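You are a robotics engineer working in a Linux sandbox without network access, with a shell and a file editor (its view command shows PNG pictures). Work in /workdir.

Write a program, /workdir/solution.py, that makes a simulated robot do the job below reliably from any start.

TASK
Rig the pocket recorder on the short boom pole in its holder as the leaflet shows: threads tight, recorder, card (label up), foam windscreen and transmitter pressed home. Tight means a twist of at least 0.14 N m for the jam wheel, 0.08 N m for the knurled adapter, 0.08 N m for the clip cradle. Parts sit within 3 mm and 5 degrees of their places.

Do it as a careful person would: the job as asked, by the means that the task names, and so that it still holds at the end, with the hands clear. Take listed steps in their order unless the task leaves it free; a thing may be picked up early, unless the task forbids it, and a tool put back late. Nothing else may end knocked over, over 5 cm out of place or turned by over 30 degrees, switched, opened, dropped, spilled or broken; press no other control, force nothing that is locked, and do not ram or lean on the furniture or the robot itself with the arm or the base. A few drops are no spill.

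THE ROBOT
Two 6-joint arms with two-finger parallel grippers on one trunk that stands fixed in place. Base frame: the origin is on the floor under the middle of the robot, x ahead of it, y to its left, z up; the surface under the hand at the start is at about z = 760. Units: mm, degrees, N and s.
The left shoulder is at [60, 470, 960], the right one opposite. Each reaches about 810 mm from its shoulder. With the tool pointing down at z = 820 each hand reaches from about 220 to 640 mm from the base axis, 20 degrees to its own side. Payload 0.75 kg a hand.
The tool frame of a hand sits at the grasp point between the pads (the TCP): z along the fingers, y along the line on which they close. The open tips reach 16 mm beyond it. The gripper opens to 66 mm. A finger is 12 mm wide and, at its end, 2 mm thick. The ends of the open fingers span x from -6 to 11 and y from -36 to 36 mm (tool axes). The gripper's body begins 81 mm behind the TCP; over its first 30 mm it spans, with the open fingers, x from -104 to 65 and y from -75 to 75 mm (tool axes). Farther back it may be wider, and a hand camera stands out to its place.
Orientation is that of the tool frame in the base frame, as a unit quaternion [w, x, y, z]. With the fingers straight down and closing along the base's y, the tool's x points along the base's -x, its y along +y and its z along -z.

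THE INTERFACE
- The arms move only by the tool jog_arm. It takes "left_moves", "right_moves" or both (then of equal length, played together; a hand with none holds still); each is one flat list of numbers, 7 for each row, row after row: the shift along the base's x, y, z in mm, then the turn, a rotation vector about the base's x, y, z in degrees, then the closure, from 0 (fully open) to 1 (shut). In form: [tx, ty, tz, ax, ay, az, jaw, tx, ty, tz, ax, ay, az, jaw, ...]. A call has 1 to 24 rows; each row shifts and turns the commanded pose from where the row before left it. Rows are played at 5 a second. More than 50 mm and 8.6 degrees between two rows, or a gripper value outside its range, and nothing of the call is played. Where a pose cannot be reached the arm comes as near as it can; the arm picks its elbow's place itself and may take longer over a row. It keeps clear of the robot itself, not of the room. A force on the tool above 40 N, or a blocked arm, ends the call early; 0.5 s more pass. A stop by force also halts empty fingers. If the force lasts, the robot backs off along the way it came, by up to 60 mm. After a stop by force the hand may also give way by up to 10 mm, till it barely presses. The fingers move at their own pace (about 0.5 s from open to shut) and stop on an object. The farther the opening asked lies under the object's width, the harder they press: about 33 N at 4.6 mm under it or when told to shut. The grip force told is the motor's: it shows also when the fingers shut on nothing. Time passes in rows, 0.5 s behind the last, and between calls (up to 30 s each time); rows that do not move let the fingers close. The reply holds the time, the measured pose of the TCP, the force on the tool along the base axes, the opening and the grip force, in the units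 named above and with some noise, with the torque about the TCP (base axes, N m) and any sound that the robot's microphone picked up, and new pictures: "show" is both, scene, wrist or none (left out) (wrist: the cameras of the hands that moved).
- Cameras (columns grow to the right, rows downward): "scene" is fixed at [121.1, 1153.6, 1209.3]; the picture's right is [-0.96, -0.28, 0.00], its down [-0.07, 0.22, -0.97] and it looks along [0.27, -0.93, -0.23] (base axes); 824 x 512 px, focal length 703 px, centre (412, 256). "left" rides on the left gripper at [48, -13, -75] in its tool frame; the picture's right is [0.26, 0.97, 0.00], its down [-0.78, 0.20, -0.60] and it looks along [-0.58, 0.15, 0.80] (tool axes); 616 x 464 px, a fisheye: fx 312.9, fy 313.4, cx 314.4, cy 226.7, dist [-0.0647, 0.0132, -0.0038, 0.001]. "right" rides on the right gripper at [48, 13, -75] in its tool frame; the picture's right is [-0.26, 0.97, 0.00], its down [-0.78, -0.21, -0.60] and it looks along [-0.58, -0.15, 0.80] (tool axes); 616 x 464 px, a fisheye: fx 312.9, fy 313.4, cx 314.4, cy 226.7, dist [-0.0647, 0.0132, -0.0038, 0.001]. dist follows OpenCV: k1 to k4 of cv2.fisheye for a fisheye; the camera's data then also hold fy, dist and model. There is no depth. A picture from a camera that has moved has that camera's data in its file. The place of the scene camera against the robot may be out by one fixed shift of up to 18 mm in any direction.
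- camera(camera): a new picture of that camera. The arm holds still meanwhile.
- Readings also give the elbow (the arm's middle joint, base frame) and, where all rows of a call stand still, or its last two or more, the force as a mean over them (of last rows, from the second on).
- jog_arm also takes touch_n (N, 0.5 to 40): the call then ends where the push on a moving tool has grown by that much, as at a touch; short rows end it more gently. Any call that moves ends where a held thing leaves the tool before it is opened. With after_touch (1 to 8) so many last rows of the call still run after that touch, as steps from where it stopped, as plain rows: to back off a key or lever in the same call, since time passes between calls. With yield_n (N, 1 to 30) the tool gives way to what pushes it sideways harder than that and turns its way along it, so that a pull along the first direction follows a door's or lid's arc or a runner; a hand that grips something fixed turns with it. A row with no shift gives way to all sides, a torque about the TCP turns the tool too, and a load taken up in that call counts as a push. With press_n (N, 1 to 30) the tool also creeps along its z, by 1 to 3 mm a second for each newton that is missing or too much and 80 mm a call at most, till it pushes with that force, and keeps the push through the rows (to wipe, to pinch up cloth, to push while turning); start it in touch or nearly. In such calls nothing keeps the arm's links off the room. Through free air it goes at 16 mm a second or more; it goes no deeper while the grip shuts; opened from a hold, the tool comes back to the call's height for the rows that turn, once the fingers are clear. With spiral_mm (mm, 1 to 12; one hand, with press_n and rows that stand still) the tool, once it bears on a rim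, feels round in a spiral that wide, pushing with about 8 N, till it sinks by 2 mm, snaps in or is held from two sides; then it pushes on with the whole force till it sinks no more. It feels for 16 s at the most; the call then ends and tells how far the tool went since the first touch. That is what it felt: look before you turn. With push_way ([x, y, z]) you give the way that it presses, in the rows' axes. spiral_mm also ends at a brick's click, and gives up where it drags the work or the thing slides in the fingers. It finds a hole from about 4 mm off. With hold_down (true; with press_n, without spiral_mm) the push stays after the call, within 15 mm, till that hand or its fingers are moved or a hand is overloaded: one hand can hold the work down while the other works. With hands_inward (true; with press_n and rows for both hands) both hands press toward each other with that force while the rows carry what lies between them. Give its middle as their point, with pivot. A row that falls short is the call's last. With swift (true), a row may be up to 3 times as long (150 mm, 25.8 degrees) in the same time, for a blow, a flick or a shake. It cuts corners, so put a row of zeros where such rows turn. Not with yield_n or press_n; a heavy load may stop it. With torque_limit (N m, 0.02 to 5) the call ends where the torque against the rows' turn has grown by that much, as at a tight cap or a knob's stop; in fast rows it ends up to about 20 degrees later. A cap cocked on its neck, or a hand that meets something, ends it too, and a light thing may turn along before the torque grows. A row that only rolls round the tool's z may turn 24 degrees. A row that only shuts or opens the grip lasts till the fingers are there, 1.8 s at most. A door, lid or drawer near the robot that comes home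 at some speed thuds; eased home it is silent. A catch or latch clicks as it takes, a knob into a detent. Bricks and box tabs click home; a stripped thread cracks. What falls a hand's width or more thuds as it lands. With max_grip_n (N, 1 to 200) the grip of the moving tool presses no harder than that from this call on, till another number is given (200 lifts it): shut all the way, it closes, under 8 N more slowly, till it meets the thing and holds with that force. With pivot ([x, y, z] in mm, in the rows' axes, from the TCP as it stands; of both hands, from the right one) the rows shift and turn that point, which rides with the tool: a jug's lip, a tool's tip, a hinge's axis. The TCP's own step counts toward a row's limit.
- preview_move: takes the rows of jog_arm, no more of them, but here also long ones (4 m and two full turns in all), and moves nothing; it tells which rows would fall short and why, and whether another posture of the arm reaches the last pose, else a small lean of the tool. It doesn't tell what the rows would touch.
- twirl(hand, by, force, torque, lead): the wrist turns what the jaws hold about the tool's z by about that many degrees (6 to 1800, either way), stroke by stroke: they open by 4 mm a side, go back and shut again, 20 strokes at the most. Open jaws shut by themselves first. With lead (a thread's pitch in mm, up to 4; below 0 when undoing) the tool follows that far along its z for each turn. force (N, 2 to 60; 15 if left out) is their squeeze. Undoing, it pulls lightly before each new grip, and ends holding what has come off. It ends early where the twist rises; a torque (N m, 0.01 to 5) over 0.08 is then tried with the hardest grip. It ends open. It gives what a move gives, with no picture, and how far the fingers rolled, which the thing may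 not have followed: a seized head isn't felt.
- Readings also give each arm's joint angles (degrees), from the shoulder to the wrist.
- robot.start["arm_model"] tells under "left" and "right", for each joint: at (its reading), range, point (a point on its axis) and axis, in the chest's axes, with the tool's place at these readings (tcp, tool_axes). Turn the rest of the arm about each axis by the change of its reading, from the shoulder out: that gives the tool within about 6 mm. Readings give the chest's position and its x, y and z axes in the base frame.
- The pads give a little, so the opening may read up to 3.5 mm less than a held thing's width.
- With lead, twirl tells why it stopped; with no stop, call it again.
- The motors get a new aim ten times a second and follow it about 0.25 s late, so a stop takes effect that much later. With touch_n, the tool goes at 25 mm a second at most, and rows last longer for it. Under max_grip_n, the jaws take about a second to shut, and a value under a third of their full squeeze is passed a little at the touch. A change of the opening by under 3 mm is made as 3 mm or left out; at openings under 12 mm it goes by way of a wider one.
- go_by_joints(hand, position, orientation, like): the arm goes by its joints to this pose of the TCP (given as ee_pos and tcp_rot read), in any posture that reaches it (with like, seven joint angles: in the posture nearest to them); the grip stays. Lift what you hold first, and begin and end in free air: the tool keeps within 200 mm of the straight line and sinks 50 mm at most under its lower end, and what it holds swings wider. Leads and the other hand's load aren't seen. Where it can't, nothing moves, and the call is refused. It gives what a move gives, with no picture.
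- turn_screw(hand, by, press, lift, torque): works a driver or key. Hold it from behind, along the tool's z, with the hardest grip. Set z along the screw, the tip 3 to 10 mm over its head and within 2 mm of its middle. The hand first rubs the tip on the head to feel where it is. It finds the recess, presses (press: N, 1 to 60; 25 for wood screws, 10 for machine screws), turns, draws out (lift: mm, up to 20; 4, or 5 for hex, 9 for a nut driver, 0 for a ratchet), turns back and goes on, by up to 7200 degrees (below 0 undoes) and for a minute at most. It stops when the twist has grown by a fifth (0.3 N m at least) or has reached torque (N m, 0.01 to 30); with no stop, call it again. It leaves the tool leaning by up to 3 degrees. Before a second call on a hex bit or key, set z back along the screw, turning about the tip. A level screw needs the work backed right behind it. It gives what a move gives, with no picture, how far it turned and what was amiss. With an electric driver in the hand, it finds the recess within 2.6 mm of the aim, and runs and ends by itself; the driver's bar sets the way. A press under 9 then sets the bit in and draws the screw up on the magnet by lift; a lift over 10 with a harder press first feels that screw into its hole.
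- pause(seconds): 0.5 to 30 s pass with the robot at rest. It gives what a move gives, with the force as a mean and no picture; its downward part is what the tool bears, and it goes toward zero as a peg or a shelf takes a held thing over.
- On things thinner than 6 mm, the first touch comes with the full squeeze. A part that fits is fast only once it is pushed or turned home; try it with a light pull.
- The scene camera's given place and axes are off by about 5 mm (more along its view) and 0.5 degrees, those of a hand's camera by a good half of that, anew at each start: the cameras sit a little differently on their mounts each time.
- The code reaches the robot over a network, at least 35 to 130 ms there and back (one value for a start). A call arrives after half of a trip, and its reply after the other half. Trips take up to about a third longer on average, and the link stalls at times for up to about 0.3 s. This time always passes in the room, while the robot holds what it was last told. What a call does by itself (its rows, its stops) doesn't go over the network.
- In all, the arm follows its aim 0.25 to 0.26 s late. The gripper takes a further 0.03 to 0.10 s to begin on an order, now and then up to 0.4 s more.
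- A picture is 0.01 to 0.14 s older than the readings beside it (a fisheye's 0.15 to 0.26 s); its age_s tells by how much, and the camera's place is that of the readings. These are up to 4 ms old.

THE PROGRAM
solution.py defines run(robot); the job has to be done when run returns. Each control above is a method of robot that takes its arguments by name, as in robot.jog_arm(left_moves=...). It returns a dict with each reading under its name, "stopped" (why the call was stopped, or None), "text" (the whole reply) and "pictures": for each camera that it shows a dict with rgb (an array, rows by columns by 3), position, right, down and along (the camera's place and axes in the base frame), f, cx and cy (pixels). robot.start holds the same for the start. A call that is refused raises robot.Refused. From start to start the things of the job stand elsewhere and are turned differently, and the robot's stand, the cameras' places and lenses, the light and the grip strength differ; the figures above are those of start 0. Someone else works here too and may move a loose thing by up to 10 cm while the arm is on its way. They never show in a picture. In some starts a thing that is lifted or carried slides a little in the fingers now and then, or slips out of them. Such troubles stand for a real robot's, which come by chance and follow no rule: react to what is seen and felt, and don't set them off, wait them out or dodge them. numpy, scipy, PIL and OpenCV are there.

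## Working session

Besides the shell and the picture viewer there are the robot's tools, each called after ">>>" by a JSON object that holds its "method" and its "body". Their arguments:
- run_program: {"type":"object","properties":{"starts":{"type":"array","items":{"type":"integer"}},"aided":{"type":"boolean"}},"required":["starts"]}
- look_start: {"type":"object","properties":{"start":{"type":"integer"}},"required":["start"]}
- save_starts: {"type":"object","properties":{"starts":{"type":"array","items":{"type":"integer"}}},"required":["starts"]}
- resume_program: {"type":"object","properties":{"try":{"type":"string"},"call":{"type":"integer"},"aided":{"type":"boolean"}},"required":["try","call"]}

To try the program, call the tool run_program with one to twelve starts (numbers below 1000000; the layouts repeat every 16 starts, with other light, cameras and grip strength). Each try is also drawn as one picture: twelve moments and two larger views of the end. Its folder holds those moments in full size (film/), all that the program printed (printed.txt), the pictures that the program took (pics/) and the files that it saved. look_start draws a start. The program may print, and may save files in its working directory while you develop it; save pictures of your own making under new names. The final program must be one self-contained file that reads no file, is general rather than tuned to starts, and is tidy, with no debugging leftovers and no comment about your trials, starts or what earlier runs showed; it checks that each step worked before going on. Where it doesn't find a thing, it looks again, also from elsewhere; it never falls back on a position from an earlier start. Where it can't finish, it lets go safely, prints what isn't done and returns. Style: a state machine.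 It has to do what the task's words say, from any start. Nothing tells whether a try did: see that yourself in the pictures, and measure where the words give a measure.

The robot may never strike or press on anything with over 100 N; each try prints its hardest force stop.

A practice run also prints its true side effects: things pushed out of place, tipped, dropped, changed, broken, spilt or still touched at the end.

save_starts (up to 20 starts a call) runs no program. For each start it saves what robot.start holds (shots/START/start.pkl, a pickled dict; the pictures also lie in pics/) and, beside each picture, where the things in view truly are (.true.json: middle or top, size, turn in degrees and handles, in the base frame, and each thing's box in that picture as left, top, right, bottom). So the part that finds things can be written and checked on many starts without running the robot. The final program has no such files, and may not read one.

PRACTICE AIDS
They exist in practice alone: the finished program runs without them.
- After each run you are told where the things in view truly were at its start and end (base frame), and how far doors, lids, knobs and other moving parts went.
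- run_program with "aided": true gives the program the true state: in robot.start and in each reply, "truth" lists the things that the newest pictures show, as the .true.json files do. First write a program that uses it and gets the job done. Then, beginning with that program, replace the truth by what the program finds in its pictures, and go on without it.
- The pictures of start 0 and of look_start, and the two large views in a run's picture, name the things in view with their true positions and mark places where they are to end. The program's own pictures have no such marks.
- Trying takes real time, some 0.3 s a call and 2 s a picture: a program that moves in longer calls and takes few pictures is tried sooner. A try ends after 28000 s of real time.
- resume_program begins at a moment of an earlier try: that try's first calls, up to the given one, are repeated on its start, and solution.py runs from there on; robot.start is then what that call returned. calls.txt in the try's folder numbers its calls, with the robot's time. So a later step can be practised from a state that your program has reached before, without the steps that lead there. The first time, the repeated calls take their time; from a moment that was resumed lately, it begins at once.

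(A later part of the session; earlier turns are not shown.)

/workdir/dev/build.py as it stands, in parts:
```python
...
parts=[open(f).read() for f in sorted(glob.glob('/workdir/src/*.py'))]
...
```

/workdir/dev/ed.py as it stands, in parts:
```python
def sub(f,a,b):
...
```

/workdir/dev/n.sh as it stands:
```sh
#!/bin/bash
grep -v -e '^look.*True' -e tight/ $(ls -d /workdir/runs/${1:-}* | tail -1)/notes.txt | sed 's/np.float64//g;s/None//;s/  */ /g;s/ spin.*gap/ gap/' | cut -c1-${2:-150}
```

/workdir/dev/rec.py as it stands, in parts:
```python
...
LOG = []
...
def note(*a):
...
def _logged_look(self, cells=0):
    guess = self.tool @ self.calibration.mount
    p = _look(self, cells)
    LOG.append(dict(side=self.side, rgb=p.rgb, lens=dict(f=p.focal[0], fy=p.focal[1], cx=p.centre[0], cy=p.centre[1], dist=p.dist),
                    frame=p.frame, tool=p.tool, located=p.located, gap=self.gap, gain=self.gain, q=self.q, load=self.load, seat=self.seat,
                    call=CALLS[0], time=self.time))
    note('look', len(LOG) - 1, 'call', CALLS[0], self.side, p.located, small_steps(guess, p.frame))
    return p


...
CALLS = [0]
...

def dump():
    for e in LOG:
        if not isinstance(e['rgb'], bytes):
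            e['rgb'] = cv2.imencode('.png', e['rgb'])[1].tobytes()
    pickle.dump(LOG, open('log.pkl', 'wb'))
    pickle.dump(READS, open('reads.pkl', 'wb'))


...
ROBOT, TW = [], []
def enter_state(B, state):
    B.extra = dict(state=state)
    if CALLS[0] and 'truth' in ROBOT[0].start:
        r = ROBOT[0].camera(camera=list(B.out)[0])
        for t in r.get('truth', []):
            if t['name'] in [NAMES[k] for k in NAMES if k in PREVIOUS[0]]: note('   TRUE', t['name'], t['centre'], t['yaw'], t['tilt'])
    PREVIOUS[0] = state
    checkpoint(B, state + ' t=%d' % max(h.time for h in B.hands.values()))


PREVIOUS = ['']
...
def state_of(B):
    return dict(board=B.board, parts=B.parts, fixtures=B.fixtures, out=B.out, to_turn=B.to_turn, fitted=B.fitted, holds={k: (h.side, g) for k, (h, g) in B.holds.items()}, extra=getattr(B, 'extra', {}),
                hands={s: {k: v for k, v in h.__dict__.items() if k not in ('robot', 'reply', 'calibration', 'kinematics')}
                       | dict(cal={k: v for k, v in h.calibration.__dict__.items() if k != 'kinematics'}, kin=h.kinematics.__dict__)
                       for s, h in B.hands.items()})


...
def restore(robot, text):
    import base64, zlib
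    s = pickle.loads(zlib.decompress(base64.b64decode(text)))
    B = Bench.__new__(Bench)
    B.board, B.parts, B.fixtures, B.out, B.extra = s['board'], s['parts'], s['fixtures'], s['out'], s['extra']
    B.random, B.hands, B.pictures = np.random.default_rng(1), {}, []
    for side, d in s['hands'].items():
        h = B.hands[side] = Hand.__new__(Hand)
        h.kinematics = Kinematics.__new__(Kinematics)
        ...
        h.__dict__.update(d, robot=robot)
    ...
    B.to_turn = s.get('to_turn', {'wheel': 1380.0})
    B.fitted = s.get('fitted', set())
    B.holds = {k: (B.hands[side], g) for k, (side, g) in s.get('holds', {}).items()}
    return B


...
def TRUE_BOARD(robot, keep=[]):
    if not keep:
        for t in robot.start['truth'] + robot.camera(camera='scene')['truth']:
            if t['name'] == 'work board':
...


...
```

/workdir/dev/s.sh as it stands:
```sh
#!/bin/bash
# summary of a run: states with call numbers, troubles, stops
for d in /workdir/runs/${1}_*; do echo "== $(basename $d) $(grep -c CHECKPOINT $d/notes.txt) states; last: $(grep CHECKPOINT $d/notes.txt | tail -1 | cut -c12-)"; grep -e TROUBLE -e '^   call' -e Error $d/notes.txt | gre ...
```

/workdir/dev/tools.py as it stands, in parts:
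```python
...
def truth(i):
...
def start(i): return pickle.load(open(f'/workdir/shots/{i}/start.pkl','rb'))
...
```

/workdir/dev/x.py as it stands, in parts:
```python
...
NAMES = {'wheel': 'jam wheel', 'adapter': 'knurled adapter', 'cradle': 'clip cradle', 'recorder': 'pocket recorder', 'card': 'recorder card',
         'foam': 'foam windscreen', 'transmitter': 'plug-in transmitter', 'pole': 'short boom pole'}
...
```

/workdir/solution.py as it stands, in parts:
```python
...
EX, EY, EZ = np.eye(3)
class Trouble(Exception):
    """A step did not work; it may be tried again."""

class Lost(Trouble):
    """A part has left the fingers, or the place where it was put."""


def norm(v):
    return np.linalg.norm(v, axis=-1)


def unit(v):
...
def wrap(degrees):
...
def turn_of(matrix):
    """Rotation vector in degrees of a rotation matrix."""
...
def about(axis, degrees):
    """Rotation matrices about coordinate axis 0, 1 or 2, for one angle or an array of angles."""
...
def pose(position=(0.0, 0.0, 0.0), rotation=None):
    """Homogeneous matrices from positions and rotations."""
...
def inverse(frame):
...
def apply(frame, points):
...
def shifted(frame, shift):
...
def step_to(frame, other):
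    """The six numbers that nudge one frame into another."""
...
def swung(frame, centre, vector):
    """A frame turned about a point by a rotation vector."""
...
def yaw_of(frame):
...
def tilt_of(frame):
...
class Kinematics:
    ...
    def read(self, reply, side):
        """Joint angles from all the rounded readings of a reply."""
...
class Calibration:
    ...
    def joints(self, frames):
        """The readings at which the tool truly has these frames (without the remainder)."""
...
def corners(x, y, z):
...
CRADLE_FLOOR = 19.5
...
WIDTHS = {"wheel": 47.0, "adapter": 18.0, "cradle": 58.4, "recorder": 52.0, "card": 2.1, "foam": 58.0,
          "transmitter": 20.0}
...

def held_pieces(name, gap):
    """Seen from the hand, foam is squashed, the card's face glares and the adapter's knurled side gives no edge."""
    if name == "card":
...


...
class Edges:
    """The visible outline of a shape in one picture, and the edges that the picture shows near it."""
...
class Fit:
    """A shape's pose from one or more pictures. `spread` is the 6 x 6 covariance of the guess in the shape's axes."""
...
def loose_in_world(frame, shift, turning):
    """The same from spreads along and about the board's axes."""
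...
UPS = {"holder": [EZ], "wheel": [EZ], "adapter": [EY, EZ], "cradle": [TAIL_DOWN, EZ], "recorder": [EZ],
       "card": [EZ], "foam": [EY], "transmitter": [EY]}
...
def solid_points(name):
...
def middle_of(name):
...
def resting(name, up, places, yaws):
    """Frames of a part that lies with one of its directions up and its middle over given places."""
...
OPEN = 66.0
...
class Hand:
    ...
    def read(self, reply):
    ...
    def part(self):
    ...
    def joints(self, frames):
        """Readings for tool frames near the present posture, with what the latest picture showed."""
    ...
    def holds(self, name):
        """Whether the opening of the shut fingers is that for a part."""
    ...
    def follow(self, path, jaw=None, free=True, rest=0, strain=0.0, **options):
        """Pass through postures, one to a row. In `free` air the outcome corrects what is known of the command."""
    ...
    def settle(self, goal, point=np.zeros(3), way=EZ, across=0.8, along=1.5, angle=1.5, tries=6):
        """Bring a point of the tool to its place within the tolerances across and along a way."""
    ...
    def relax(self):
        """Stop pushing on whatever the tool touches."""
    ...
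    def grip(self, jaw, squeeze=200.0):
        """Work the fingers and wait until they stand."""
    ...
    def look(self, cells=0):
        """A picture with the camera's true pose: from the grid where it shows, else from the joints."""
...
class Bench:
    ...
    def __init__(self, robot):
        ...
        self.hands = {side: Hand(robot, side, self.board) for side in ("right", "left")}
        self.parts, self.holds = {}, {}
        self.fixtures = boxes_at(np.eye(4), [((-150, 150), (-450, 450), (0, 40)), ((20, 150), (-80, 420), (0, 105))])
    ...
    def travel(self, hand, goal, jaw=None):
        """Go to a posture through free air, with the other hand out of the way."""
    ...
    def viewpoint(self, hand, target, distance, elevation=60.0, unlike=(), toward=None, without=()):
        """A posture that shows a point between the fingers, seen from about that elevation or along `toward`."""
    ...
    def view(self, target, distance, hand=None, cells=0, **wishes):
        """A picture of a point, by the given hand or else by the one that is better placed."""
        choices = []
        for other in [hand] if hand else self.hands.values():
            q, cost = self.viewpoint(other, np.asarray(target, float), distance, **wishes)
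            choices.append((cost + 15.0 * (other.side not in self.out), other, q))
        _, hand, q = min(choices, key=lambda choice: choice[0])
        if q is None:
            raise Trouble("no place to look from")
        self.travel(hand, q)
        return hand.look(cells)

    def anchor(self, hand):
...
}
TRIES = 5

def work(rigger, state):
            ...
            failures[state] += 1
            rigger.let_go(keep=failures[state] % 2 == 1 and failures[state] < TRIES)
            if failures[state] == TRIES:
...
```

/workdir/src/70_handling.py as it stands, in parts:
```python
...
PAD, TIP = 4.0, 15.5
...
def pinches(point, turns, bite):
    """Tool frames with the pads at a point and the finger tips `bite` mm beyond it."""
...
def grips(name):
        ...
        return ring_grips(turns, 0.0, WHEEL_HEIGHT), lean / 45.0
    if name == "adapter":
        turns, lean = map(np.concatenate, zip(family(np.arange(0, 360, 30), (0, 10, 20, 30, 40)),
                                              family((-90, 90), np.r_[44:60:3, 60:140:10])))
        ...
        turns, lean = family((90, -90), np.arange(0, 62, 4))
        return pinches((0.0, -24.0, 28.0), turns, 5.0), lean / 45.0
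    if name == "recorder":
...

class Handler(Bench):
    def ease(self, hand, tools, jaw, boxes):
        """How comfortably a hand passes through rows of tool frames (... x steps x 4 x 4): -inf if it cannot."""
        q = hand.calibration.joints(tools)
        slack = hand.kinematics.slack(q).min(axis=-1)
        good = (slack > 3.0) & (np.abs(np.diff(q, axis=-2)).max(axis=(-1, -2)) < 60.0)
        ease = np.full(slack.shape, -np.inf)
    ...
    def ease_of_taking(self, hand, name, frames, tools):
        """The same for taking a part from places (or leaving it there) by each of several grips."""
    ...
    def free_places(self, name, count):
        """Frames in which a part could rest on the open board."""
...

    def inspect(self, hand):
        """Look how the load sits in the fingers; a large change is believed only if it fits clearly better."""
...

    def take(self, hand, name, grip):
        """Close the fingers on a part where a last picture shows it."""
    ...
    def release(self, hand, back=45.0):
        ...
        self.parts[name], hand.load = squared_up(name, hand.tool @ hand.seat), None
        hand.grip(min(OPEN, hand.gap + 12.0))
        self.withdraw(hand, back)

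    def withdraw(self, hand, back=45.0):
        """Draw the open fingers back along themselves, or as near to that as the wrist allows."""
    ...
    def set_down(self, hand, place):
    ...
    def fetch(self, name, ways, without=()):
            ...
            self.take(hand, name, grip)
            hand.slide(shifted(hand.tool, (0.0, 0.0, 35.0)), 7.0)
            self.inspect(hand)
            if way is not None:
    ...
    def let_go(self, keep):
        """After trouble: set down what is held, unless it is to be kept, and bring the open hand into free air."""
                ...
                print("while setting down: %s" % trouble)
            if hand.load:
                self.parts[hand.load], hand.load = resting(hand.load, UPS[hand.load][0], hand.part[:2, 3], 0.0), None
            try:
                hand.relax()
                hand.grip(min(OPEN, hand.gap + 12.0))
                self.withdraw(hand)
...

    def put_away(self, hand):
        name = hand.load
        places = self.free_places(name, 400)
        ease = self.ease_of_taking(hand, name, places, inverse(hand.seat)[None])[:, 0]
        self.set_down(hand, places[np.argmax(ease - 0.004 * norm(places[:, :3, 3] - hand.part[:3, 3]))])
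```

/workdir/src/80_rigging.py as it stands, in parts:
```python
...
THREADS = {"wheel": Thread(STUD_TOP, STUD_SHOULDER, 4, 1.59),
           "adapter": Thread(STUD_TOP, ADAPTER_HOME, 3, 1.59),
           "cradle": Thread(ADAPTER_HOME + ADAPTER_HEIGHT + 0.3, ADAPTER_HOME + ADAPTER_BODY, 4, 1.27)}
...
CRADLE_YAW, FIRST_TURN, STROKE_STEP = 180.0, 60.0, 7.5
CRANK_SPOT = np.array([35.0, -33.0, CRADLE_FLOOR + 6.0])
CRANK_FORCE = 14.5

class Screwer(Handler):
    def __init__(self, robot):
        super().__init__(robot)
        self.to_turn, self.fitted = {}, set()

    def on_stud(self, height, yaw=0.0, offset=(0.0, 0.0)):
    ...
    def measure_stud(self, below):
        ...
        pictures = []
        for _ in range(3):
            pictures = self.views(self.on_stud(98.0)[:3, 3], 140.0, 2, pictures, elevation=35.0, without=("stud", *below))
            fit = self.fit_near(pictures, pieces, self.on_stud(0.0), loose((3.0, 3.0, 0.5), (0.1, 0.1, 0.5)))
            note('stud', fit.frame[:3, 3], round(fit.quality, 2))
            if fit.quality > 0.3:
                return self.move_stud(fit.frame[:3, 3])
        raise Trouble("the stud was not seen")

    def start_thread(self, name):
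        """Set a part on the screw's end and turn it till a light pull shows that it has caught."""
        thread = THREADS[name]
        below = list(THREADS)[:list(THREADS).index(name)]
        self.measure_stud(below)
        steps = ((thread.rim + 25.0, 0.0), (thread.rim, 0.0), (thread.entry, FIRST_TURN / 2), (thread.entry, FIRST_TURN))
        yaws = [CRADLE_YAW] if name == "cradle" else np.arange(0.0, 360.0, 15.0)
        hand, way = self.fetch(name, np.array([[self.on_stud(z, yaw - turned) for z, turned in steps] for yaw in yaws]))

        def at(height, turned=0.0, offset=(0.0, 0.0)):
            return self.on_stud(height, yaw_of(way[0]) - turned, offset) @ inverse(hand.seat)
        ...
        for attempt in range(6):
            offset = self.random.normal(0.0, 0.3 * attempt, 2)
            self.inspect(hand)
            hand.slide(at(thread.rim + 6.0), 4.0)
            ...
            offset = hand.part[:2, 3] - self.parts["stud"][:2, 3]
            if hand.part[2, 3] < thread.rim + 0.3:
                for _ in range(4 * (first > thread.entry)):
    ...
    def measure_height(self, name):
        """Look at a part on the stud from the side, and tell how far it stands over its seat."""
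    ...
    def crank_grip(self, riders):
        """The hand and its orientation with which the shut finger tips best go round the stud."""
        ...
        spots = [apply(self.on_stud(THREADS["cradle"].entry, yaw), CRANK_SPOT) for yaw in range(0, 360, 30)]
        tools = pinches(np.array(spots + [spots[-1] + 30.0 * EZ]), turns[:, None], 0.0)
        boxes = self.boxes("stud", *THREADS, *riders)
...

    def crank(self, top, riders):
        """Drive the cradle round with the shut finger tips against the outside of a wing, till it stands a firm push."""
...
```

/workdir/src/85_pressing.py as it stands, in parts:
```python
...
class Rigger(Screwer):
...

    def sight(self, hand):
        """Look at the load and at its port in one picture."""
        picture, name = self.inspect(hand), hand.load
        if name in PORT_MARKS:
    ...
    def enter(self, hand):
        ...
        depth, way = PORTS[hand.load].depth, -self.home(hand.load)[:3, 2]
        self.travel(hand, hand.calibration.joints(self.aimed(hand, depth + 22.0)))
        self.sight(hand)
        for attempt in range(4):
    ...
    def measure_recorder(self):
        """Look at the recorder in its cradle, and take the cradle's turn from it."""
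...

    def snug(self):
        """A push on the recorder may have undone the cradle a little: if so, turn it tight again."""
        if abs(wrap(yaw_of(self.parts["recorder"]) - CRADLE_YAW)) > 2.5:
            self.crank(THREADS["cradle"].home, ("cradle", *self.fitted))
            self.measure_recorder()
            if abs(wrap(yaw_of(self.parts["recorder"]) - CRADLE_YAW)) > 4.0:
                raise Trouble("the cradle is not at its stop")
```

```bash
cd /workdir/dev; cat > e.py <<'EOF'
from ed import sub
sub('10','''class Lost(Trouble):
    """A part has left the fingers, or the place where it was put."""
''','''class Lost(Trouble):
    """A part has left the fingers, or the place where it was put."""


class Slid(Trouble):
    """A part sits so badly in the fingers that it has to be set down and taken anew."""
''')
sub('40','''def held_pieces(name, gap):
    """Seen from the hand, foam is squashed, the card's face glares and the adapter's knurled side gives no edge."""''',
'''def held_pieces(name, gap, sight):
    """Seen from the hand, foam is squashed, the card's face glares and the adapter's far rim gives no edge end-on."""''')
sub('40','''    if name == "adapter":
        return [Piece''','''    if name == "adapter" and abs(sight[2]) > 0.75:
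        return [Piece''')
s=open('/workdir/src/70_handling.py').read()
a=s.index('    def inspect(self, hand):'); b=s.index('    def take(self')
s=s[:a]+'''    def inspect(self, hand, carried=False):
        """Look how the load sits in the fingers; a large change is believed only if it fits clearly better.
        A load that has been `carried` may have slid far."""
        def fit_from(seat, shift, angle, reaches):
            return Fit([picture], pieces, picture.tool @ seat,
                       loose_in_world(seat, (shift, 0.5, shift), (angle / 3.5, angle, angle / 3.5)), reaches)

        def support(seat):
            edges = Edges(picture, pieces, picture.tool @ seat, 8)
            return edges.strength.sum() / (edges.count + 30.0) if edges.count else 0.0

        def better(fit, seats, margin):
            other = max((fit_from(seat, 3.0, 6.0, (14, 9, 6, 4, 3, 2, 2)) for seat in seats), key=lambda fit: fit.quality)
            note('   tight/wide', round(fit.quality, 2), round(other.quality, 2), round(other.seen, 2), step_to(fit.frame, other.frame))
            return other if other.quality > fit.quality + margin and other.seen > 0.5 * fit.seen else fit

        picture, name, before, pad = hand.look(), hand.load, hand.seat, np.array([PAD, 0.0, 10.0])
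        pieces = held_pieces(name, hand.gap, unit(apply(inverse(before), hand.calibration.mount[:3, 3]) - middle_of(name)))
        fit = fit_from(before, 1.0, 2.2, (5, 3, 2, 2))
        fit = better(fit, [shifted(before, shift) for shift in 4.0 * np.array([0 * EX, EX, -EX, EZ, -EZ])], 0.07)
        if carried and fit.quality < 0.55:
            seats = [shifted(swung(before, pad, angle * EY), (x, 0.0, z))
                     for x, z, angle in corners(np.arange(-12, 13, 4), np.arange(-8, 17, 4), np.arange(-60, 61, 12))]
            fit = better(fit, sorted(seats, key=support)[-12:], 0.12 + 0.04 * self.slides[name])
        note('inspect', name, step_to(before, inverse(picture.tool) @ fit.frame), round(fit.quality, 2), round(fit.seen, 2), hand.gap, off_truth(self, name, fit.frame))
        if fit.quality > 0.25:
            hand.seat = inverse(picture.tool) @ fit.frame
        slide = hand.seat @ self.holds[name][1]
        if carried and name != "card" and (norm(apply(slide, pad) - pad) > 6.0 or norm(turn_of(slide[:3, :3])) > 12.0):
            self.slides[name] += 1
            raise Slid("the %s has slid in the fingers" % name)
        return picture

'''+s[b:]
a=s.index('    def put_away(self')
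s=s[:a]+'''    def put_away(self, hand):
        """Set the load down close by, as near to its resting attitude as the hand can bring it."""
        name, best = hand.load, (-np.inf, None)
        free = self.free_places(name, 300)
        for angle in (0.0, 12.0, -12.0, 25.0, -25.0, 40.0, -40.0):
            places = free @ swung(np.eye(4), middle_of(name), angle * hand.seat[1, :3])
            places[:, 2, 3] -= apply(places, solid_points(name))[..., 2].min(axis=1)
            ease = self.ease_of_taking(hand, name, places, inverse(hand.seat)[None])[:, 0]
            score = ease - 0.004 * norm(places[:, :3, 3] - hand.part[:3, 3]) - abs(angle) / 8.0
            best = max(best, (score.max(), places[score.argmax()]), key=lambda option: option[0])
        if best[1] is None:
            raise Trouble("no place for the " + name)
        self.set_down(hand, best[1])
'''
open('/workdir/src/70_handling.py','w').write(s)
sub('70','''class Handler(Bench):
''','''class Handler(Bench):
    def __init__(self, robot):
        super().__init__(robot)
        self.holds, self.slides = {}, dict.fromkeys(WIDTHS, 0)

''')
sub('60','self.parts, self.holds = {}, {}','self.parts = {}')
sub('70','''        hand.grip(min(OPEN, hand.gap + 12.0))
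        self.withdraw(hand, back)''','''        hand.grip(min(OPEN, WIDTHS[name] + 12.0))
        self.withdraw(hand, back)''')
sub('70','''            hand.slide(shifted(hand.tool, (0.0, 0.0, 35.0)), 7.0)
            self.inspect(hand)''','''            hand.slide(shifted(hand.tool, (0.0, 0.0, 35.0)), 7.0)
            self.inspect(hand, carried=True)''')
sub('70','''            if hand.load:
                self.parts[hand.load], hand.load = resting(hand.load, UPS[hand.load][0], hand.part[:2, 3], 0.0), None
            try:
                hand.relax()
                hand.grip(min(OPEN, hand.gap + 12.0))''','''            width = max(hand.gap, WIDTHS.get(hand.load, 0.0))
            if hand.load:
                self.parts[hand.load], hand.load = resting(hand.load, UPS[hand.load][0], hand.part[:2, 3], 0.0), None
            try:
                hand.relax()
                hand.grip(min(OPEN, width + 12.0))''')
sub('70','return pinches((0.0, -24.0, 28.0), turns, 5.0)','return pinches((0.0, -22.0, 27.0), turns, 5.0)')
sub('60','''        choices = []
        for other in [hand] if hand else self.hands.values():
            q, cost = self.viewpoint(other, np.asarray(target, float), distance, **wishes)
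            choices.append((cost + 15.0 * (other.side not in self.out), other, q))
        _, hand, q = min(choices, key=lambda choice: choice[0])
        if q is None:
            raise Trouble("no place to look from")
        self.travel(hand, q)
        return hand.look(cells)
''','''        for _ in range(3):
            choices = []
            for other in [hand] if hand else self.hands.values():
                q, cost = self.viewpoint(other, np.asarray(target, float), distance, **wishes)
                choices.append((cost + 15.0 * (other.side not in self.out), other, q))
            _, chosen, q = min(choices, key=lambda choice: choice[0])
            if q is None:
                distance *= 1.2
                continue
            try:
                self.travel(chosen, q)
                return chosen.look(cells)
            except Lost:
                raise
            except Trouble as trouble:
                print("on the way to a view: %s" % trouble)
        raise Trouble("no place to look from")
''')
# threads
sub('80','''        thread = THREADS[name]
        below =''','''        thread = THREADS[name]
        self.to_turn.pop(name, None)
        below =''')
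sub('80','''            offset = self.random.normal(0.0, 0.3 * attempt, 2)
            self.inspect(hand)''','''            offset = self.random.normal(0.0, 0.3 * attempt, 2)
            self.inspect(hand, carried=True)''')
sub('80','if hand.part[2, 3] < thread.rim + 0.3:','if hand.part[2, 3] < thread.rim + 0.3 and norm(offset) < 4.0:')
sub('80','''CRANK_SPOT = np.array([35.0, -33.0, CRADLE_FLOOR + 6.0])
CRANK_FORCE = 14.5''','''CRANK_SPOT, CRANK_BITE, CRANK_FORCE = np.array([35.0, -37.0, CRADLE_FLOOR + 15.0]), 7.0, 14.5''')
sub('80','self.to_turn, self.fitted = {}, set()','self.to_turn, self.fitted, self.stop_yaw = {}, set(), CRADLE_YAW')
sub('80','tools = pinches(np.array(spots + [spots[-1] + 30.0 * EZ]), turns[:, None], 0.0)','tools = pinches(np.array(spots + [spots[-1] + 30.0 * EZ]), turns[:, None], CRANK_BITE)')
s=open('/workdir/src/80_rigging.py').read()
a=s.index('    def crank(self')
s=s[:a]+'''    def cradle_to_turn(self):
        """The count of what the cradle has still to turn, corrected by how it was last seen."""
        self.to_turn["cradle"] += wrap(yaw_of(self.parts["cradle"]) - self.stop_yaw - self.to_turn["cradle"])
        return self.to_turn["cradle"]

    def crank(self, riders):
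        """Drive the cradle round with the shut finger tips against the outside of a wing, till it stands a firm push."""
        def place(left):
            return self.on_stud(thread.home + thread.pitch * max(0.0, left) / 360.0, self.stop_yaw + left)

        def at(left, shift=np.zeros(3)):
            return pinches(apply(place(left), CRANK_SPOT + shift), rotation, CRANK_BITE)

        thread, tip = THREADS["cradle"], np.array([PAD, 0.0, TIP - CRANK_BITE])
        hand, rotation = self.crank_grip(riders)
        left, outward = self.cradle_to_turn() + 40.0, unit(CRANK_SPOT * (1, 1, 0))
        note('crank', hand.side, 'lean', round(180 - tilt_of(pose(rotation=rotation))), 'left', left)
        self.travel(hand, hand.calibration.joints(at(left, 30.0 * EZ)), 0.0)
        hand.look()
        hand.settle(at(left, 18.0 * EZ), tip, across=1.5)
        hand.slide(at(left), 5.0)
        force, crept, trim = 2.0, 0.0, np.zeros(3)
        while force <= CRANK_FORCE:
            if left < -500.0:
                raise Lost("the cradle did not come tight")
            ahead = left - np.array([0.5, 1.0]) * (12.0 if force == 2.0 else 2.0)
            push = -force * about(2, self.stop_yaw + ahead + 15.0)[:, :, 0]
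            hand.follow(hand.joints(np.array([at(angle, trim) for angle in ahead])), free=False, rest=int(force > 2.0),
                        strain=hand.strain(tip, push))
            spot = apply(inverse(place(left)) @ hand.tool, tip)
            gone = math.degrees(np.angle(complex(*CRANK_SPOT[:2]) / complex(*spot[:2])))
            missed = (norm(CRANK_SPOT[:2]) - norm(spot[:2])) * outward + (CRANK_SPOT[2] - spot[2]) * EZ
            trim = np.clip(0.8 * trim + 0.4 * missed, -3.0, 3.0)
            if force > 2.0 or gone < 3.0 or norm(missed) > 3.5: note('crank', CALLS[0], round(left), round(gone, 1), force, round(missed @ outward, 1), round(missed[2], 1), hand.force)
            left, crept = left - gone, crept + gone
            self.to_turn["cradle"] = min(left, self.to_turn["cradle"])
            if gone > (3.0 if force == 2.0 else 6.0) or crept > 15.0:
                force, crept = 2.0, 0.0
            elif force == 2.0 or gone < 1.5:
                force += 2.5
        hand.relax()
        hand.slide(at(left + 20.0), 4.0)
        hand.slide(shifted(hand.tool, 30.0 * EZ))
        change = place(self.to_turn["cradle"]) @ inverse(self.parts["cradle"])
        for name in riders:
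            self.parts[name] = change @ self.parts[name]

    def tighten_cradle(self):
        """The cradle is tight when it stands the push after all its turns, down on the adapter."""
        self.measure_height("cradle")
        self.crank(("cradle",))
        height, left = self.measure_height("cradle"), self.cradle_to_turn()
        if height > 3.0 or (left > 20.0 and (height > 0.8 or abs(wrap(left)) > 20.0)):
            raise Trouble("the cradle is not at its stop")
        self.stop_yaw, self.to_turn["cradle"] = yaw_of(self.parts["cradle"]), 0.0
        self.parts["cradle"][2, 3] = THREADS["cradle"].home
'''
open('/workdir/src/80_rigging.py','w').write(s)
s=open('/workdir/src/85_pressing.py').read()
a=s.index('    def snug(self')
s=s[:a]+'''    def snug(self):
        """A push on the recorder may have undone the cradle a little: if so, turn it tight again."""
        if self.cradle_to_turn() > 2.0:
            self.crank(("cradle", *self.fitted))
            self.measure_recorder()
            if self.cradle_to_turn() > 4.0:
                raise Trouble("the cradle is not at its stop")
'''
open('/workdir/src/85_pressing.py','w').write(s)
sub('85','''    def sight(self, hand):
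        """Look at the load and at its port in one picture."""
        picture, name = self.inspect(hand), hand.load''','''    def sight(self, hand, carried=False):
        """Look at the load and at its port in one picture."""
        picture, name = self.inspect(hand, carried), hand.load''')
sub('85','''depth + 22.0)))
        self.sight(hand)''','''depth + 22.0)))
        self.sight(hand, carried=True)''')
sub('90','''rigger.let_go(keep=failures[state] % 2 == 1 and failures[state] < TRIES)''','''rigger.let_go(keep=failures[state] % 2 == 1 and failures[state] < TRIES and not isinstance(trouble, Slid))''')
sub('90','TRIES = 5','TRIES = 6')
# dev logging
sub('/workdir/dev/rec.py','''                    call=CALLS[0], time=self.time))''','''                    call=CALLS[0], time=self.time, truth=self.robot.last.get('truth')))''')
sub('/workdir/dev/rec.py','''def dump():''','''def off_truth(B, name, frame):
    """fitted middle minus true centre, fitted and true tilt"""
    for t in LOG[-1].get('truth') or []:
        if t['name'] == NAMES[name]:
            pts = apply(frame, solid_points(name))
            return 'TRUTH %s tilt %d/%d' % (apply(frame, middle_of(name)) + TRUE_BOARD(ROBOT[0]) - t['centre'], tilt_of(frame), t['tilt'])
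    return ''


def dump():''')
sub('/workdir/dev/rec.py','''            if t['name'] in [NAMES[k] for k in NAMES if k in PREVIOUS[0]]:''','''            if t['name'] in [NAMES[k] for k in NAMES if k in PREVIOUS[0] or (k == 'adapter' and 'tighten the cradle' == PREVIOUS[0]) or (k == 'cradle' and 'press' in PREVIOUS[0])]:''')
sub('/workdir/dev/rec.py','''        for t in robot.start['truth'] + robot.camera(camera='scene')['truth']:''','''        for t in robot.start['truth']:''')
sub('/workdir/dev/rec.py',"fitted=B.fitted, ","fitted=B.fitted, slides=B.slides, stop_yaw=B.stop_yaw, ")
sub('/workdir/dev/rec.py',"    B.fitted = s.get('fitted', set())\n","    B.fitted, B.slides, B.stop_yaw = s.get('fitted', set()), s['slides'], s['stop_yaw']\n")
EOF
python e.py && python build.py rec.py x.py && python -c "
import ast;ast.parse(open('/workdir/solution.py').read())"; python -m pyflakes ../solution.py 2>&1 | head; python - <<'EOF'
import pickle,glob
from tools import truth
for st in (0,3,8): print([k for k in truth(st)])
EOF
```

```text
python3.13: No module named pyflakes
['jam wheel', 'knurled adapter', 'clip cradle', 'pocket recorder', 'recorder card', 'foam windscreen', 'plug-in transmitter', 'short boom pole', 'work board', 'fur windscreen', 'card flap', 'audio recorder', 'leaflet']
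['jam wheel', 'knurled adapter', 'clip cradle', 'pocket recorder', 'recorder card', 'foam windscreen', 'plug-in transmitter', 'short boom pole', 'work board', 'fur windscreen']
['jam wheel', 'knurled adapter', 'clip cradle', 'pocket recorder', 'recorder card', 'foam windscreen', 'plug-in transmitter', 'work board', 'fur windscreen', 'short boom pole', 'audio recorder', 'record key', 'card flap']
```

>>> {"method": "run_program", "body": {"starts": [0,3,8,10,13], "aided": true}}

```text
start 0: the program ran to its end; ended at 2046 s after 1367 calls; force stops 0; side effects: none; picture: runs/036_start0/film.png
truly, at the start (base frame, mm): jam wheel middle [437.0, -171.0, 776.0], turned -14.0 degrees; knurled adapter middle [365.0, 81.0, 780.0], turned -100.0 degrees; clip cradle middle [408.0, 174.0, 790.0], turned -81.0 degrees; pocket recorder middle [422.0, -29.0, 786.0], turned -19.0 degrees; recorder card middle [388.0, -380.0, 789.0], turned -90.0 degrees; foam windscreen middle [538.0, -400.0, 792.0], turned -90.0 degrees; plug-in transmitter middle [375.0, -260.0, 779.0], turned -90.0 degrees; short boom pole middle [538.0, 58.0, 821.0], turned -180.0 degrees; work board middle [463.0, -100.0, 773.0], turned -90.0 degrees; fur windscreen middle [670.0, -180.0, 812.0], turned 12.0 degrees; card flap middle [772.0, -223.0, 836.0], turned to 0.9 degrees (shut 0.0, open 140.0); audio recorder middle [759.0, -212.0, 801.0], turned 12.0 degrees; leaflet middle [723.0, 184.0, 893.0], turned -88.0 degrees
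truly, at the end (base frame, mm): jam wheel middle [535.0, -106.0, 861.0], turned 97.0 degrees; knurled adapter middle [535.0, -106.0, 878.0], turned 177.0 degrees; clip cradle middle [536.0, -103.0, 902.0], turned 169.0 degrees; pocket recorder middle [533.0, -114.0, 918.0], turned 169.0 degrees; recorder card middle [510.0, -134.0, 919.0], turned 79.0 degrees; foam windscreen middle [518.0, -193.0, 918.0], turned 169.0 degrees; plug-in transmitter middle [548.0, -42.0, 921.0], turned 169.0 degrees; rail clamp middle [670.0, -630.0, 798.0], slid to -0.0 (shut -35.0, open 135.0); red wing screw middle [670.0, -687.0, 796.0], turned to 0.0 degrees (shut 0.0, open 120.0)
truly, parts that move: card flap turns from 0 (shut) to 140 (open) degrees: 0.9 at the start, 0.9 to 0.9 on the way, 0.9 at the end; rail clamp slides from -35 (shut) to 135 (open) mm: -0 at the start, -0 to -0 on the way, -0 at the end; red wing screw turns from 0 (shut) to 120 (open) degrees: 0 at the start, 0 to 0 on the way, 0 at the end; clapper stick turns from 0 (shut) to 45 (open) degrees: 0 at the start, 0 to 0 on the way, 0 at the end; cable tie strap turns from 0 (shut) to 80 (open) degrees: -0 at the start, -0 to -0 on the way, -0 at the end; small lock collar turns from 0 (shut) to 120 (open) degrees: 0 at the start, 0 to 0 on the way, 0 at the end; big lock collar turns from 0 (shut) to 120 (open) degrees: 0 at the start, 0 to 0 on the way, 0 at the end; lock wheel turns from 0 (shut) to 180 (open) degrees: 0 at the start, 0 to 0 on the way, 0 at the end
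set in the transmitter: the transmitter has slid in the fingers
set in the transmitter: the transmitter did not go into its place
press the transmitter home: the transmitter is not home
press the transmitter home: the transmitter is not home
press the transmitter home: the transmitter is not home
press the transmitter home: the transmitter is not home
press the transmitter home: the transmitter is not home
press the transmitter home: the transmitter is not home
Not done: press the transmitter home, leave the cradle tight

start 3: the program ran to its end; ended at 1325 s after 867 calls; force stops 0; side effects: none; picture: runs/036_start3/film.png
truly, at the start (base frame, mm): jam wheel middle [368.0, -124.0, 776.0], turned 106.0 degrees; knurled adapter middle [397.0, -190.0, 780.0], turned 5.0 degrees; clip cradle middle [360.0, 206.0, 791.0], turned -140.0 degrees; pocket recorder middle [391.0, -541.0, 786.0], turned 76.0 degrees; recorder card middle [338.0, -430.0, 789.0], turned -90.0 degrees; foam windscreen middle [488.0, -450.0, 792.0], turned -90.0 degrees; plug-in transmitter middle [325.0, -310.0, 779.0], turned -90.0 degrees; short boom pole middle [488.0, 8.0, 821.0], turned -180.0 degrees; work board middle [413.0, -150.0, 773.0], turned -90.0 degrees; fur windscreen middle [657.0, -197.0, 812.0], turned 14.0 degrees
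truly, at the end (base frame, mm): jam wheel middle [488.0, -150.0, 861.0], turned -74.0 degrees; knurled adapter middle [488.0, -150.0, 878.0], turned 110.0 degrees; clip cradle middle [488.0, -148.0, 902.0], turned 180.0 degrees; pocket recorder middle [488.0, -159.0, 918.0], turned 179.0 degrees; recorder card middle [470.0, -182.0, 919.0], turned 90.0 degrees; foam windscreen middle [487.0, -239.0, 918.0], turned 179.0 degrees; plug-in transmitter middle [489.0, -89.0, 922.0], turned 179.0 degrees; rail clamp middle [620.0, -680.0, 798.0], slid to -0.0 (shut -35.0, open 135.0); clapperboard middle [663.0, 554.0, 770.0], turned -79.0 degrees
truly, parts that move: clapper stick turns from 0 (shut) to 45 (open) degrees: 0 at the start, 0 to 0 on the way, 0 at the end; rail clamp slides from -35 (shut) to 135 (open) mm: -0 at the start, -0 to -0 on the way, -0 at the end; big lock collar turns from 0 (shut) to 120 (open) degrees: 0 at the start, 0 to 0 on the way, 0 at the end; small lock collar turns from 0 (shut) to 120 (open) degrees: 0 at the start, 0 to 0 on the way, 0 at the end; cable tie strap turns from 0 (shut) to 80 (open) degrees: -0 at the start, -0 to -0 on the way, -0 at the end; lock wheel turns from 0 (shut) to 180 (open) degrees: 0 at the start, 0 to 0 on the way, 0 at the end; level rocker turns from 0 (shut) to 8 (open) degrees: -0 at the start, -0 to -0 on the way, -0 at the end; desk stand column slides from 0 (shut) to 65 (open) mm: -0 at the start, -0 to -0 on the way, -0 at the end
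start the adapter: the adapter slipped out of the fingers
The recorder is rigged.

start 8: the program ran to its end; ended at 1628 s after 1078 calls; force stops 1, the hardest at 40 N; side effects: none; picture: runs/036_start8/film.png
truly, at the start (base frame, mm): jam wheel middle [312.0, 169.0, 776.0], turned -129.0 degrees; knurled adapter middle [401.0, 97.0, 780.0], turned -113.0 degrees; clip cradle middle [356.0, 303.0, 791.0], turned -153.0 degrees; pocket recorder middle [449.0, -101.0, 786.0], turned -105.0 degrees; recorder card middle [338.0, -180.0, 789.0], turned -90.0 degrees; foam windscreen middle [488.0, -200.0, 792.0], turned -90.0 degrees; plug-in transmitter middle [325.0, -60.0, 779.0], turned -90.0 degrees; work board middle [413.0, 100.0, 773.0], turned -90.0 degrees; fur windscreen middle [652.0, 57.0, 812.0], turned 14.0 degrees; short boom pole middle [488.0, 257.0, 821.0], turned 180.0 degrees; audio recorder middle [743.0, 30.0, 801.0], turned 14.0 degrees; record key middle [752.0, 7.0, 821.0], slid to -0.0 (shut 0.0, open 1.0); card flap middle [756.0, 20.0, 836.0], turned to 0.9 degrees (shut 0.0, open 140.0)
truly, at the end (base frame, mm): jam wheel middle [495.0, 98.0, 861.0], turned 36.0 degrees; knurled adapter middle [495.0, 98.0, 878.0], turned -7.0 degrees; clip cradle middle [495.0, 101.0, 902.0], turned -180.0 degrees; pocket recorder middle [495.0, 90.0, 918.0], turned -180.0 degrees; recorder card middle [476.0, 66.0, 919.0], turned 89.0 degrees; foam windscreen middle [495.0, 10.0, 918.0], turned -180.0 degrees; plug-in transmitter middle [494.0, 158.0, 922.0], turned -180.0 degrees; desk stand clutch middle [660.0, -660.0, 886.0], turned to 0.0 degrees (shut 0.0, open 120.0); red wing screw middle [620.0, -487.0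, 796.0], turned to 0.0 degrees (shut 0.0, open 120.0); desk stand column middle [660.0, -660.0, 868.0], slid to -0.0 (shut 0.0, open 65.0); rail clamp middle [620.0, -430.0, 798.0], slid to -0.0 (shut -35.0, open 135.0); short boom pole middle [493.0, 256.0, 821.0], turned -179.0 degrees; leaflet middle [690.0, 424.0, 893.0], turned -86.0 degrees; desk stand middle [660.0, -660.0, 816.0], turned -90.0 degrees
truly, parts that move: record key slides from 0 (shut) to 1 (open) mm: -0 at the start, -0 to -0 on the way, -0 at the end; card flap turns from 0 (shut) to 140 (open) degrees: 0.9 at the start, 0.9 to 0.9 on the way, 0.9 at the end; red wing screw turns from 0 (shut) to 120 (open) degrees: 0 at the start, 0 to 0 on the way, 0 at the end; rail clamp slides from -35 (shut) to 135 (open) mm: -0 at the start, -0 to -0 on the way, -0 at the end; clapper stick turns from 0 (shut) to 45 (open) degrees: 0 at the start, 0 to 0 on the way, 0 at the end; lock wheel turns from 0 (shut) to 180 (open) degrees: 0 at the start, 0 to 0 on the way, 0 at the end; play key slides from 0 (shut) to 1 (open) mm: -0 at the start, -0 to -0 on the way, -0 at the end; stop key slides from 0 (shut) to 1 (open) mm: -0 at the start, -0 to -0 on the way, -0 at the end
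start the adapter: the adapter is no longer where it was
The recorder is rigged.

start 10: the program ran to its end; ended at 1482 s after 917 calls; force stops 0; side effects: none; picture: runs/036_start10/film.png
truly, at the start (base frame, mm): jam wheel middle [312.0, -226.0, 776.0], turned -165.0 degrees; knurled adapter middle [267.0, -158.0, 780.0], turned 52.0 degrees; clip cradle middle [338.0, 187.0, 791.0], turned 3.0 degrees; pocket recorder middle [373.0, -333.0, 786.0], turned -9.0 degrees; recorder card middle [288.0, -430.0, 789.0], turned -90.0 degrees; foam windscreen middle [438.0, -450.0, 792.0], turned -90.0 degrees; plug-in transmitter middle [275.0, -310.0, 779.0], turned -90.0 degrees; short boom pole middle [438.0, 8.0, 821.0], turned -180.0 degrees; work board middle [363.0, -150.0, 773.0], turned -90.0 degrees; fur windscreen middle [565.0, -225.0, 812.0], turned 11.0 degrees; leaflet middle [625.0, 139.0, 893.0], turned -89.0 degrees; level rocker middle [639.0, -258.0, 837.0], turned to -0.0 degrees (shut 0.0, open 8.0)
truly, at the end (base frame, mm): jam wheel middle [438.0, -150.0, 861.0], turned -166.0 degrees; knurled adapter middle [438.0, -150.0, 878.0], turned 170.0 degrees; clip cradle middle [438.0, -148.0, 902.0], turned -179.0 degrees; pocket recorder middle [438.0, -159.0, 918.0], turned -180.0 degrees; recorder card middle [420.0, -182.0, 919.0], turned 91.0 degrees; foam windscreen middle [422.0, -342.0, 794.0], turned 146.0 degrees; plug-in transmitter middle [275.0, -310.0, 779.0], turned -90.0 degrees; rail clamp middle [570.0, -680.0, 798.0], slid to -0.0 (shut -35.0, open 135.0); red wing screw middle [570.0, -737.0, 796.0], turned to 0.0 degrees (shut 0.0, open 120.0); clapperboard middle [609.0, 525.0, 770.0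], turned -82.0 degrees
truly, parts that move: level rocker turns from 0 (shut) to 8 (open) degrees: -0 at the start, -0 to -0 on the way, -0 at the end; rail clamp slides from -35 (shut) to 135 (open) mm: -0 at the start, -0 to -0 on the way, -0 at the end; clapper stick turns from 0 (shut) to 45 (open) degrees: 0 at the start, 0 to 0 on the way, 0 at the end; big lock collar turns from 0 (shut) to 120 (open) degrees: 0 at the start, 0 to 0 on the way, 0 at the end; small lock collar turns from 0 (shut) to 120 (open) degrees: 0 at the start, 0 to 0 on the way, 0 at the end; cable tie strap turns from 0 (shut) to 80 (open) degrees: -0 at the start, -0 to -0 on the way, -0 at the end; lock wheel turns from 0 (shut) to 180 (open) degrees: 0 at the start, 0 to 0 on the way, 0 at the end; record key slides from 0 (shut) to 1 (open) mm: -0 at the start, -0 to -0 on the way, -0 at the end
set on the foam: the foam has slid in the fingers
set on the foam: the front of the foam was not seen
set on the foam: the front of the foam was not seen
set on the foam: the front of the foam was not seen
set on the foam: the front of the foam was not seen
set on the foam: the front of the foam was not seen
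Not done: set on the foam, press the foam home, set in the transmitter, press the transmitter home, leave the cradle tight

start 13: the program ran to its end; ended at 1471 s after 965 calls; force stops 0; side effects: none; picture: runs/036_start13/film.png
truly, at the start (base frame, mm): jam wheel middle [305.0, 82.0, 776.0], turned 114.0 degrees; knurled adapter middle [329.0, -155.0, 780.0], turned 38.0 degrees; clip cradle middle [299.0, 224.0, 791.0], turned 101.0 degrees; pocket recorder middle [384.0, -534.0, 786.0], turned -73.0 degrees; recorder card middle [288.0, -430.0, 789.0], turned -90.0 degrees; foam windscreen middle [438.0, -450.0, 792.0], turned -90.0 degrees; plug-in transmitter middle [275.0, -310.0, 779.0], turned -90.0 degrees; short boom pole middle [438.0, 7.0, 821.0], turned 180.0 degrees; work board middle [363.0, -150.0, 773.0], turned -90.0 degrees; leaflet middle [641.0, 124.0, 893.0], turned -88.0 degrees; fur windscreen middle [592.0, -241.0, 812.0], turned 12.0 degrees
truly, at the end (base frame, mm): jam wheel middle [439.0, -150.0, 861.0], turned 122.0 degrees; knurled adapter middle [439.0, -150.0, 878.0], turned -175.0 degrees; clip cradle middle [439.0, -148.0, 902.0], turned 180.0 degrees; pocket recorder middle [439.0, -159.0, 918.0], turned 179.0 degrees; recorder card middle [419.0, -182.0, 919.0], turned 90.0 degrees; foam windscreen middle [438.0, -239.0, 918.0], turned 179.0 degrees; plug-in transmitter middle [439.0, -90.0, 922.0], turned 180.0 degrees; rail clamp middle [570.0, -680.0, 798.0], slid to -0.0 (shut -35.0, open 135.0); clapperboard middle [615.0, 510.0, 770.0], turned -81.0 degrees
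truly, parts that move: rail clamp slides from -35 (shut) to 135 (open) mm: -0 at the start, -0 to -0 on the way, -0 at the end; clapper stick turns from 0 (shut) to 45 (open) degrees: 0 at the start, 0 to 0 on the way, 0 at the end; big lock collar turns from 0 (shut) to 120 (open) degrees: 0 at the start, 0 to 0 on the way, 0 at the end; small lock collar turns from 0 (shut) to 120 (open) degrees: 0 at the start, 0 to 0 on the way, 0 at the end; cable tie strap turns from 0 (shut) to 80 (open) degrees: -0 at the start, -0 to -0 on the way, -0 at the end; level rocker turns from 0 (shut) to 8 (open) degrees: -0 at the start, -0 to -0 on the way, -0 at the end; lock wheel turns from 0 (shut) to 180 (open) degrees: 0 at the start, 0 to 0 on the way, 0 at the end; record key slides from 0 (shut) to 1 (open) mm: -0 at the start, -0 to -0 on the way, -0 at the end
set on the foam: the foam has slid in the fingers
The recorder is rigged.
```

```bash
cd /workdir/dev; ./s.sh 036; ./n.sh 036_start0 130 | sed -n '/tighten the adapter/,/set in the recorder/p' | grep -v '^look' | head -90
```

```text
== 036_start0 23 states; last: 1315 press the transmitter home t=1970
TROUBLE 892 set in the transmitter the transmitter has slid in the fingers
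TROUBLE 1023 set in the transmitter the transmitter did not go into its place
TROUBLE 1108 press the transmitter home the transmitter is not home
TROUBLE 1159 press the transmitter home the transmitter is not home
TROUBLE 1210 press the transmitter home the transmitter is not home
TROUBLE 1259 press the transmitter home the transmitter is not home
TROUBLE 1310 press the transmitter home the transmitter is not home
TROUBLE 1362 press the transmitter home the transmitter is not home
== 036_start10 18 states; last: 893 set on the foam t=1433
TROUBLE 717 set on the foam the foam has slid in the fingers
TROUBLE 750 set on the foam the front of the foam was not seen
TROUBLE 776 set on the foam the front of the foam was not seen
TROUBLE 816 set on the foam the front of the foam was not seen
TROUBLE 888 set on the foam the front of the foam was not seen
TROUBLE 911 set on the foam the front of the foam was not seen
== 036_start13 18 states; last: 964 leave the cradle tight t=1465
TROUBLE 753 set on the foam the foam has slid in the fingers
   call 833 jog_arm None ['heard: pop']
== 036_start3 18 states; last: 866 leave the cradle tight t=1320
   call 239 jog_arm stopped in row 6 (right hand): the held thing left the tool
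TROUBLE 240 start the adapter the adapter slipped out of the fingers
== 036_start8 18 states; last: 1077 leave the cradle tight t=1623
TROUBLE 277 start the adapter the adapter is no longer where it was
   call 377 jog_arm stopped in row 2 (left hand): the force on the tool passed its limit at 40 N 
CHECKPOINT 309 tighten the adapter t=501
height adapter [74.9 -0.4 99.9] 61.5 0.42
sweep adapter right 12 lean 25
friction [0.04 0.04 0.04 0.07 0.05 0.08]
stroke 330 930 [-1 -2] 16.9 
stroke 336 840 [1 2] 16.8 
stroke 342 750 [-6 2] 16.6 
stroke 348 660 [-6 -1] 16.5 
stroke 354 570 [ 1 -5] 16.4 
stroke 360 480 [-5 -5] 16.4 
stroke 366 390 [-3 5] 16.4 
stroke 372 300 [-5 -9] 16.4 
stroke 378 210 [-4 -6] 16.4 
stroke 384 120 [-12 3] 16.4 
stroke 400 30 [-5 -1 -3 -2 -5 -1 4 2 2 5 5 -2] 16.4 
stroke 415 -30 [-4 -5 -3 9 9 27 15 14] 17.1 
height adapter [74.9 -0.2 94.8] -2.3 0.38
 TRUE knurled adapter [537.0, -100.0, 878.0] 176.0 0
CHECKPOINT 425 start the cradle t=684
stud [74.6 -0.4 0.2] 0.51
find cradle 35.0 (array([-33.9, 317.4, 2. ]), -101, 20, 0.57)
plan cradle left grip [ 0. 0.3 -0.9] [-0. -0.9 -0.3] relay (array([-77.1, -62.4, 3.5]), -144, 20)
refit cradle [-0. 0.3 -0.3 1.6 1.7 -0.3] 0.7 0.69
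take cradle [ 0. -0. 1.1 -0. 0.2 -0.2] [-0.1 -0.4 -2.6]
inspect cradle [-0.1 2.3 1.2 -1. 0.3 0.5] 0.63 0.89 57.7 TRUTH [ 0.3 1.3 -0.6] tilt 20/21
inspect cradle [-0.1 0.2 -0.1 0.2 0.1 0.1] 0.6 0.89 57.7 TRUTH [ 0.1 -0.9 0.1] tilt 21/21
find cradle 35.0 (array([-77.2, -60.6, 2.3]), -146, 21, 0.65)
plan cradle right grip [ 0. -0.6 -0.8] [-0. 0.8 -0.6] direct 
refit cradle [-0.4 0.1 0.9 -0.6 1.2 -0.3] 0.9 0.95
take cradle [-0.4 0.3 0.5 0. -0.1 -0.3] [-1.8 -1.4 0.3]
inspect cradle [ 0.3 -0.2 0.7 -0.4 -0.1 -0.1] 0.78 0.72 57.7 TRUTH [-0.3 0.2 0.6] tilt 20/21
inspect cradle [-0.1 -0.4 -1.5 -1. 0.4 -0.2] 0.72 0.71 57.7 TRUTH [ 0.4 -0.2 0.7] tilt 0/2
over c 486 part [ 75.6 -0. 123.2] tilt 0.5 yaw -179.7 F [ 5.8 3.3 -1.2] gap 57.7
inspect cradle [ 0. -0.2 -0.2 -0.3 0. -0. ] 0.76 0.71 57.7 TRUTH [-0.5 0.3 0.7] tilt 0/1
plunged c 489 part [ 74.3 0.2 118.4] tilt 0.8 yaw -179.4 F [-6.8 -2.9 -0.8] gap 57.7
inspect cradle [-0.2 0. -0.1 0.3 0.4 -0.1] 0.74 0.72 57.7 TRUTH [-0.1 0.2 0.5] tilt 0/0
plunged c 492 part [ 73.8 -0.2 119.3] tilt 1.0 yaw -179.3 F [-1.5 -1.5 -2.9] gap 57.7
inspect cradle [-0. -0.1 0.3 -0.4 -0.3 0.4] 0.72 0.71 57.8 TRUTH [ 0.2 -0.2 0.5] tilt 0/0
plunged c 495 part [ 74.1 0.6 118.3] tilt 0.8 yaw -179.1 F [3.6 2.6 1.8] gap 57.8
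turned c 496 part [ 75.2 0.3 118. ] tilt 0.5 yaw 119.6 F [-3.3 -3.8 -3.3] gap 57.7
inspect cradle [-0. 0.2 0. 0.1 -0.3 -0.2] 0.65 0.72 57.7 TRUTH [ 0.7 -0.2 1.3] tilt 0/0
pulled c 499 part [ 74.8 0. 118.1] tilt 0.6 yaw 119.0 F [ 9.4 8. -10.8] gap 57.7
 TRUE clip cradle [539.0, -99.0, 907.0] 119.0 0
CHECKPOINT 503 tighten the cradle t=812
height cradle [ 75. 0. 117.8] 119.5 0.49
crank right lean 35 left 1419.4508606141603
crank 515 1419 19.9 2.0 8.2 -2.0 [-6.3 -5.7 -0.9]
crank 518 1356 20.6 2.0 -3.0 -2.2 [-8. -5.3 1.3]
crank 520 1320 15.6 2.0 -3.0 1.9 [7.9 5.9 1.6]
crank 524 1264 12.7 2.0 4.2 1.5 [ 6.7 4.9 -0.3]
crank 541 988 18.4 2.0 -3.6 -0.5 [7.9 7.5 1.8]
crank 546 911 10.8 2.0 3.3 1.5 [ 7.4 5.8 -0.3]
crank 547 900 13.5 2.0 3.7 0.3 [7.1 5.5 0.1]
crank 564 626 19.0 2.0 -3.6 0.2 [7.4 6.5 1.5]
crank 565 607 17.1 2.0 -3.1 2.8 [ 7.3 6.6 -0.2]
crank 566 590 16.2 2.0 -2.4 3.0 [8.5 6.6 0.8]
crank 569 549 11.6 2.0 3.6 2.0 [ 7. 5.3 -0.8]
crank 580 384 12.7 2.0 3.8 -0.9 [-5. -5. 0.4]
crank 587 261 19.9 2.0 -3.4 2.9 [7.7 7.6 0.6]
crank 588 242 17.5 2.0 -2.8 4.3 [ 9.3 6.8 -0.4]
crank 592 185 12.4 2.0 3.3 1.3 [7.6 4.7 0.2]
crank 606 -13 4.4 2.0 -7.2 1.7 [-17.2 -9.9 1. ]
crank 607 -18 0.2 2.0 -7.2 1.8 [-19.7 -12. 1.7]
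crank 608 -18 -0.3 4.5 -7.0 1.6 [-4.4 4.8 0.8]
crank 609 -18 -0.5 7.0 -6.5 1.0 [-12.9 0. -0.1]
crank 610 -17 0.4 9.5 -6.4 0.9 [-12.5 2.7 0.2]
crank 611 -17 0.1 12.0 -6.2 0.0 [-18. -0.1 -2.4]
crank 612 -18 1.1 14.5 -5.6 -0.5 [-18.8 1.1 -0.7]
height cradle [ 75.5 0.8 112.4] 166.2 0.58
 TRUE knurled adapter [538.0, -101.0, 878.0] 176.0 0
 TRUE clip cradle [538.0, -98.0, 902.0] 166.0 0
CHECKPOINT 622 set in the recorder t=957
```

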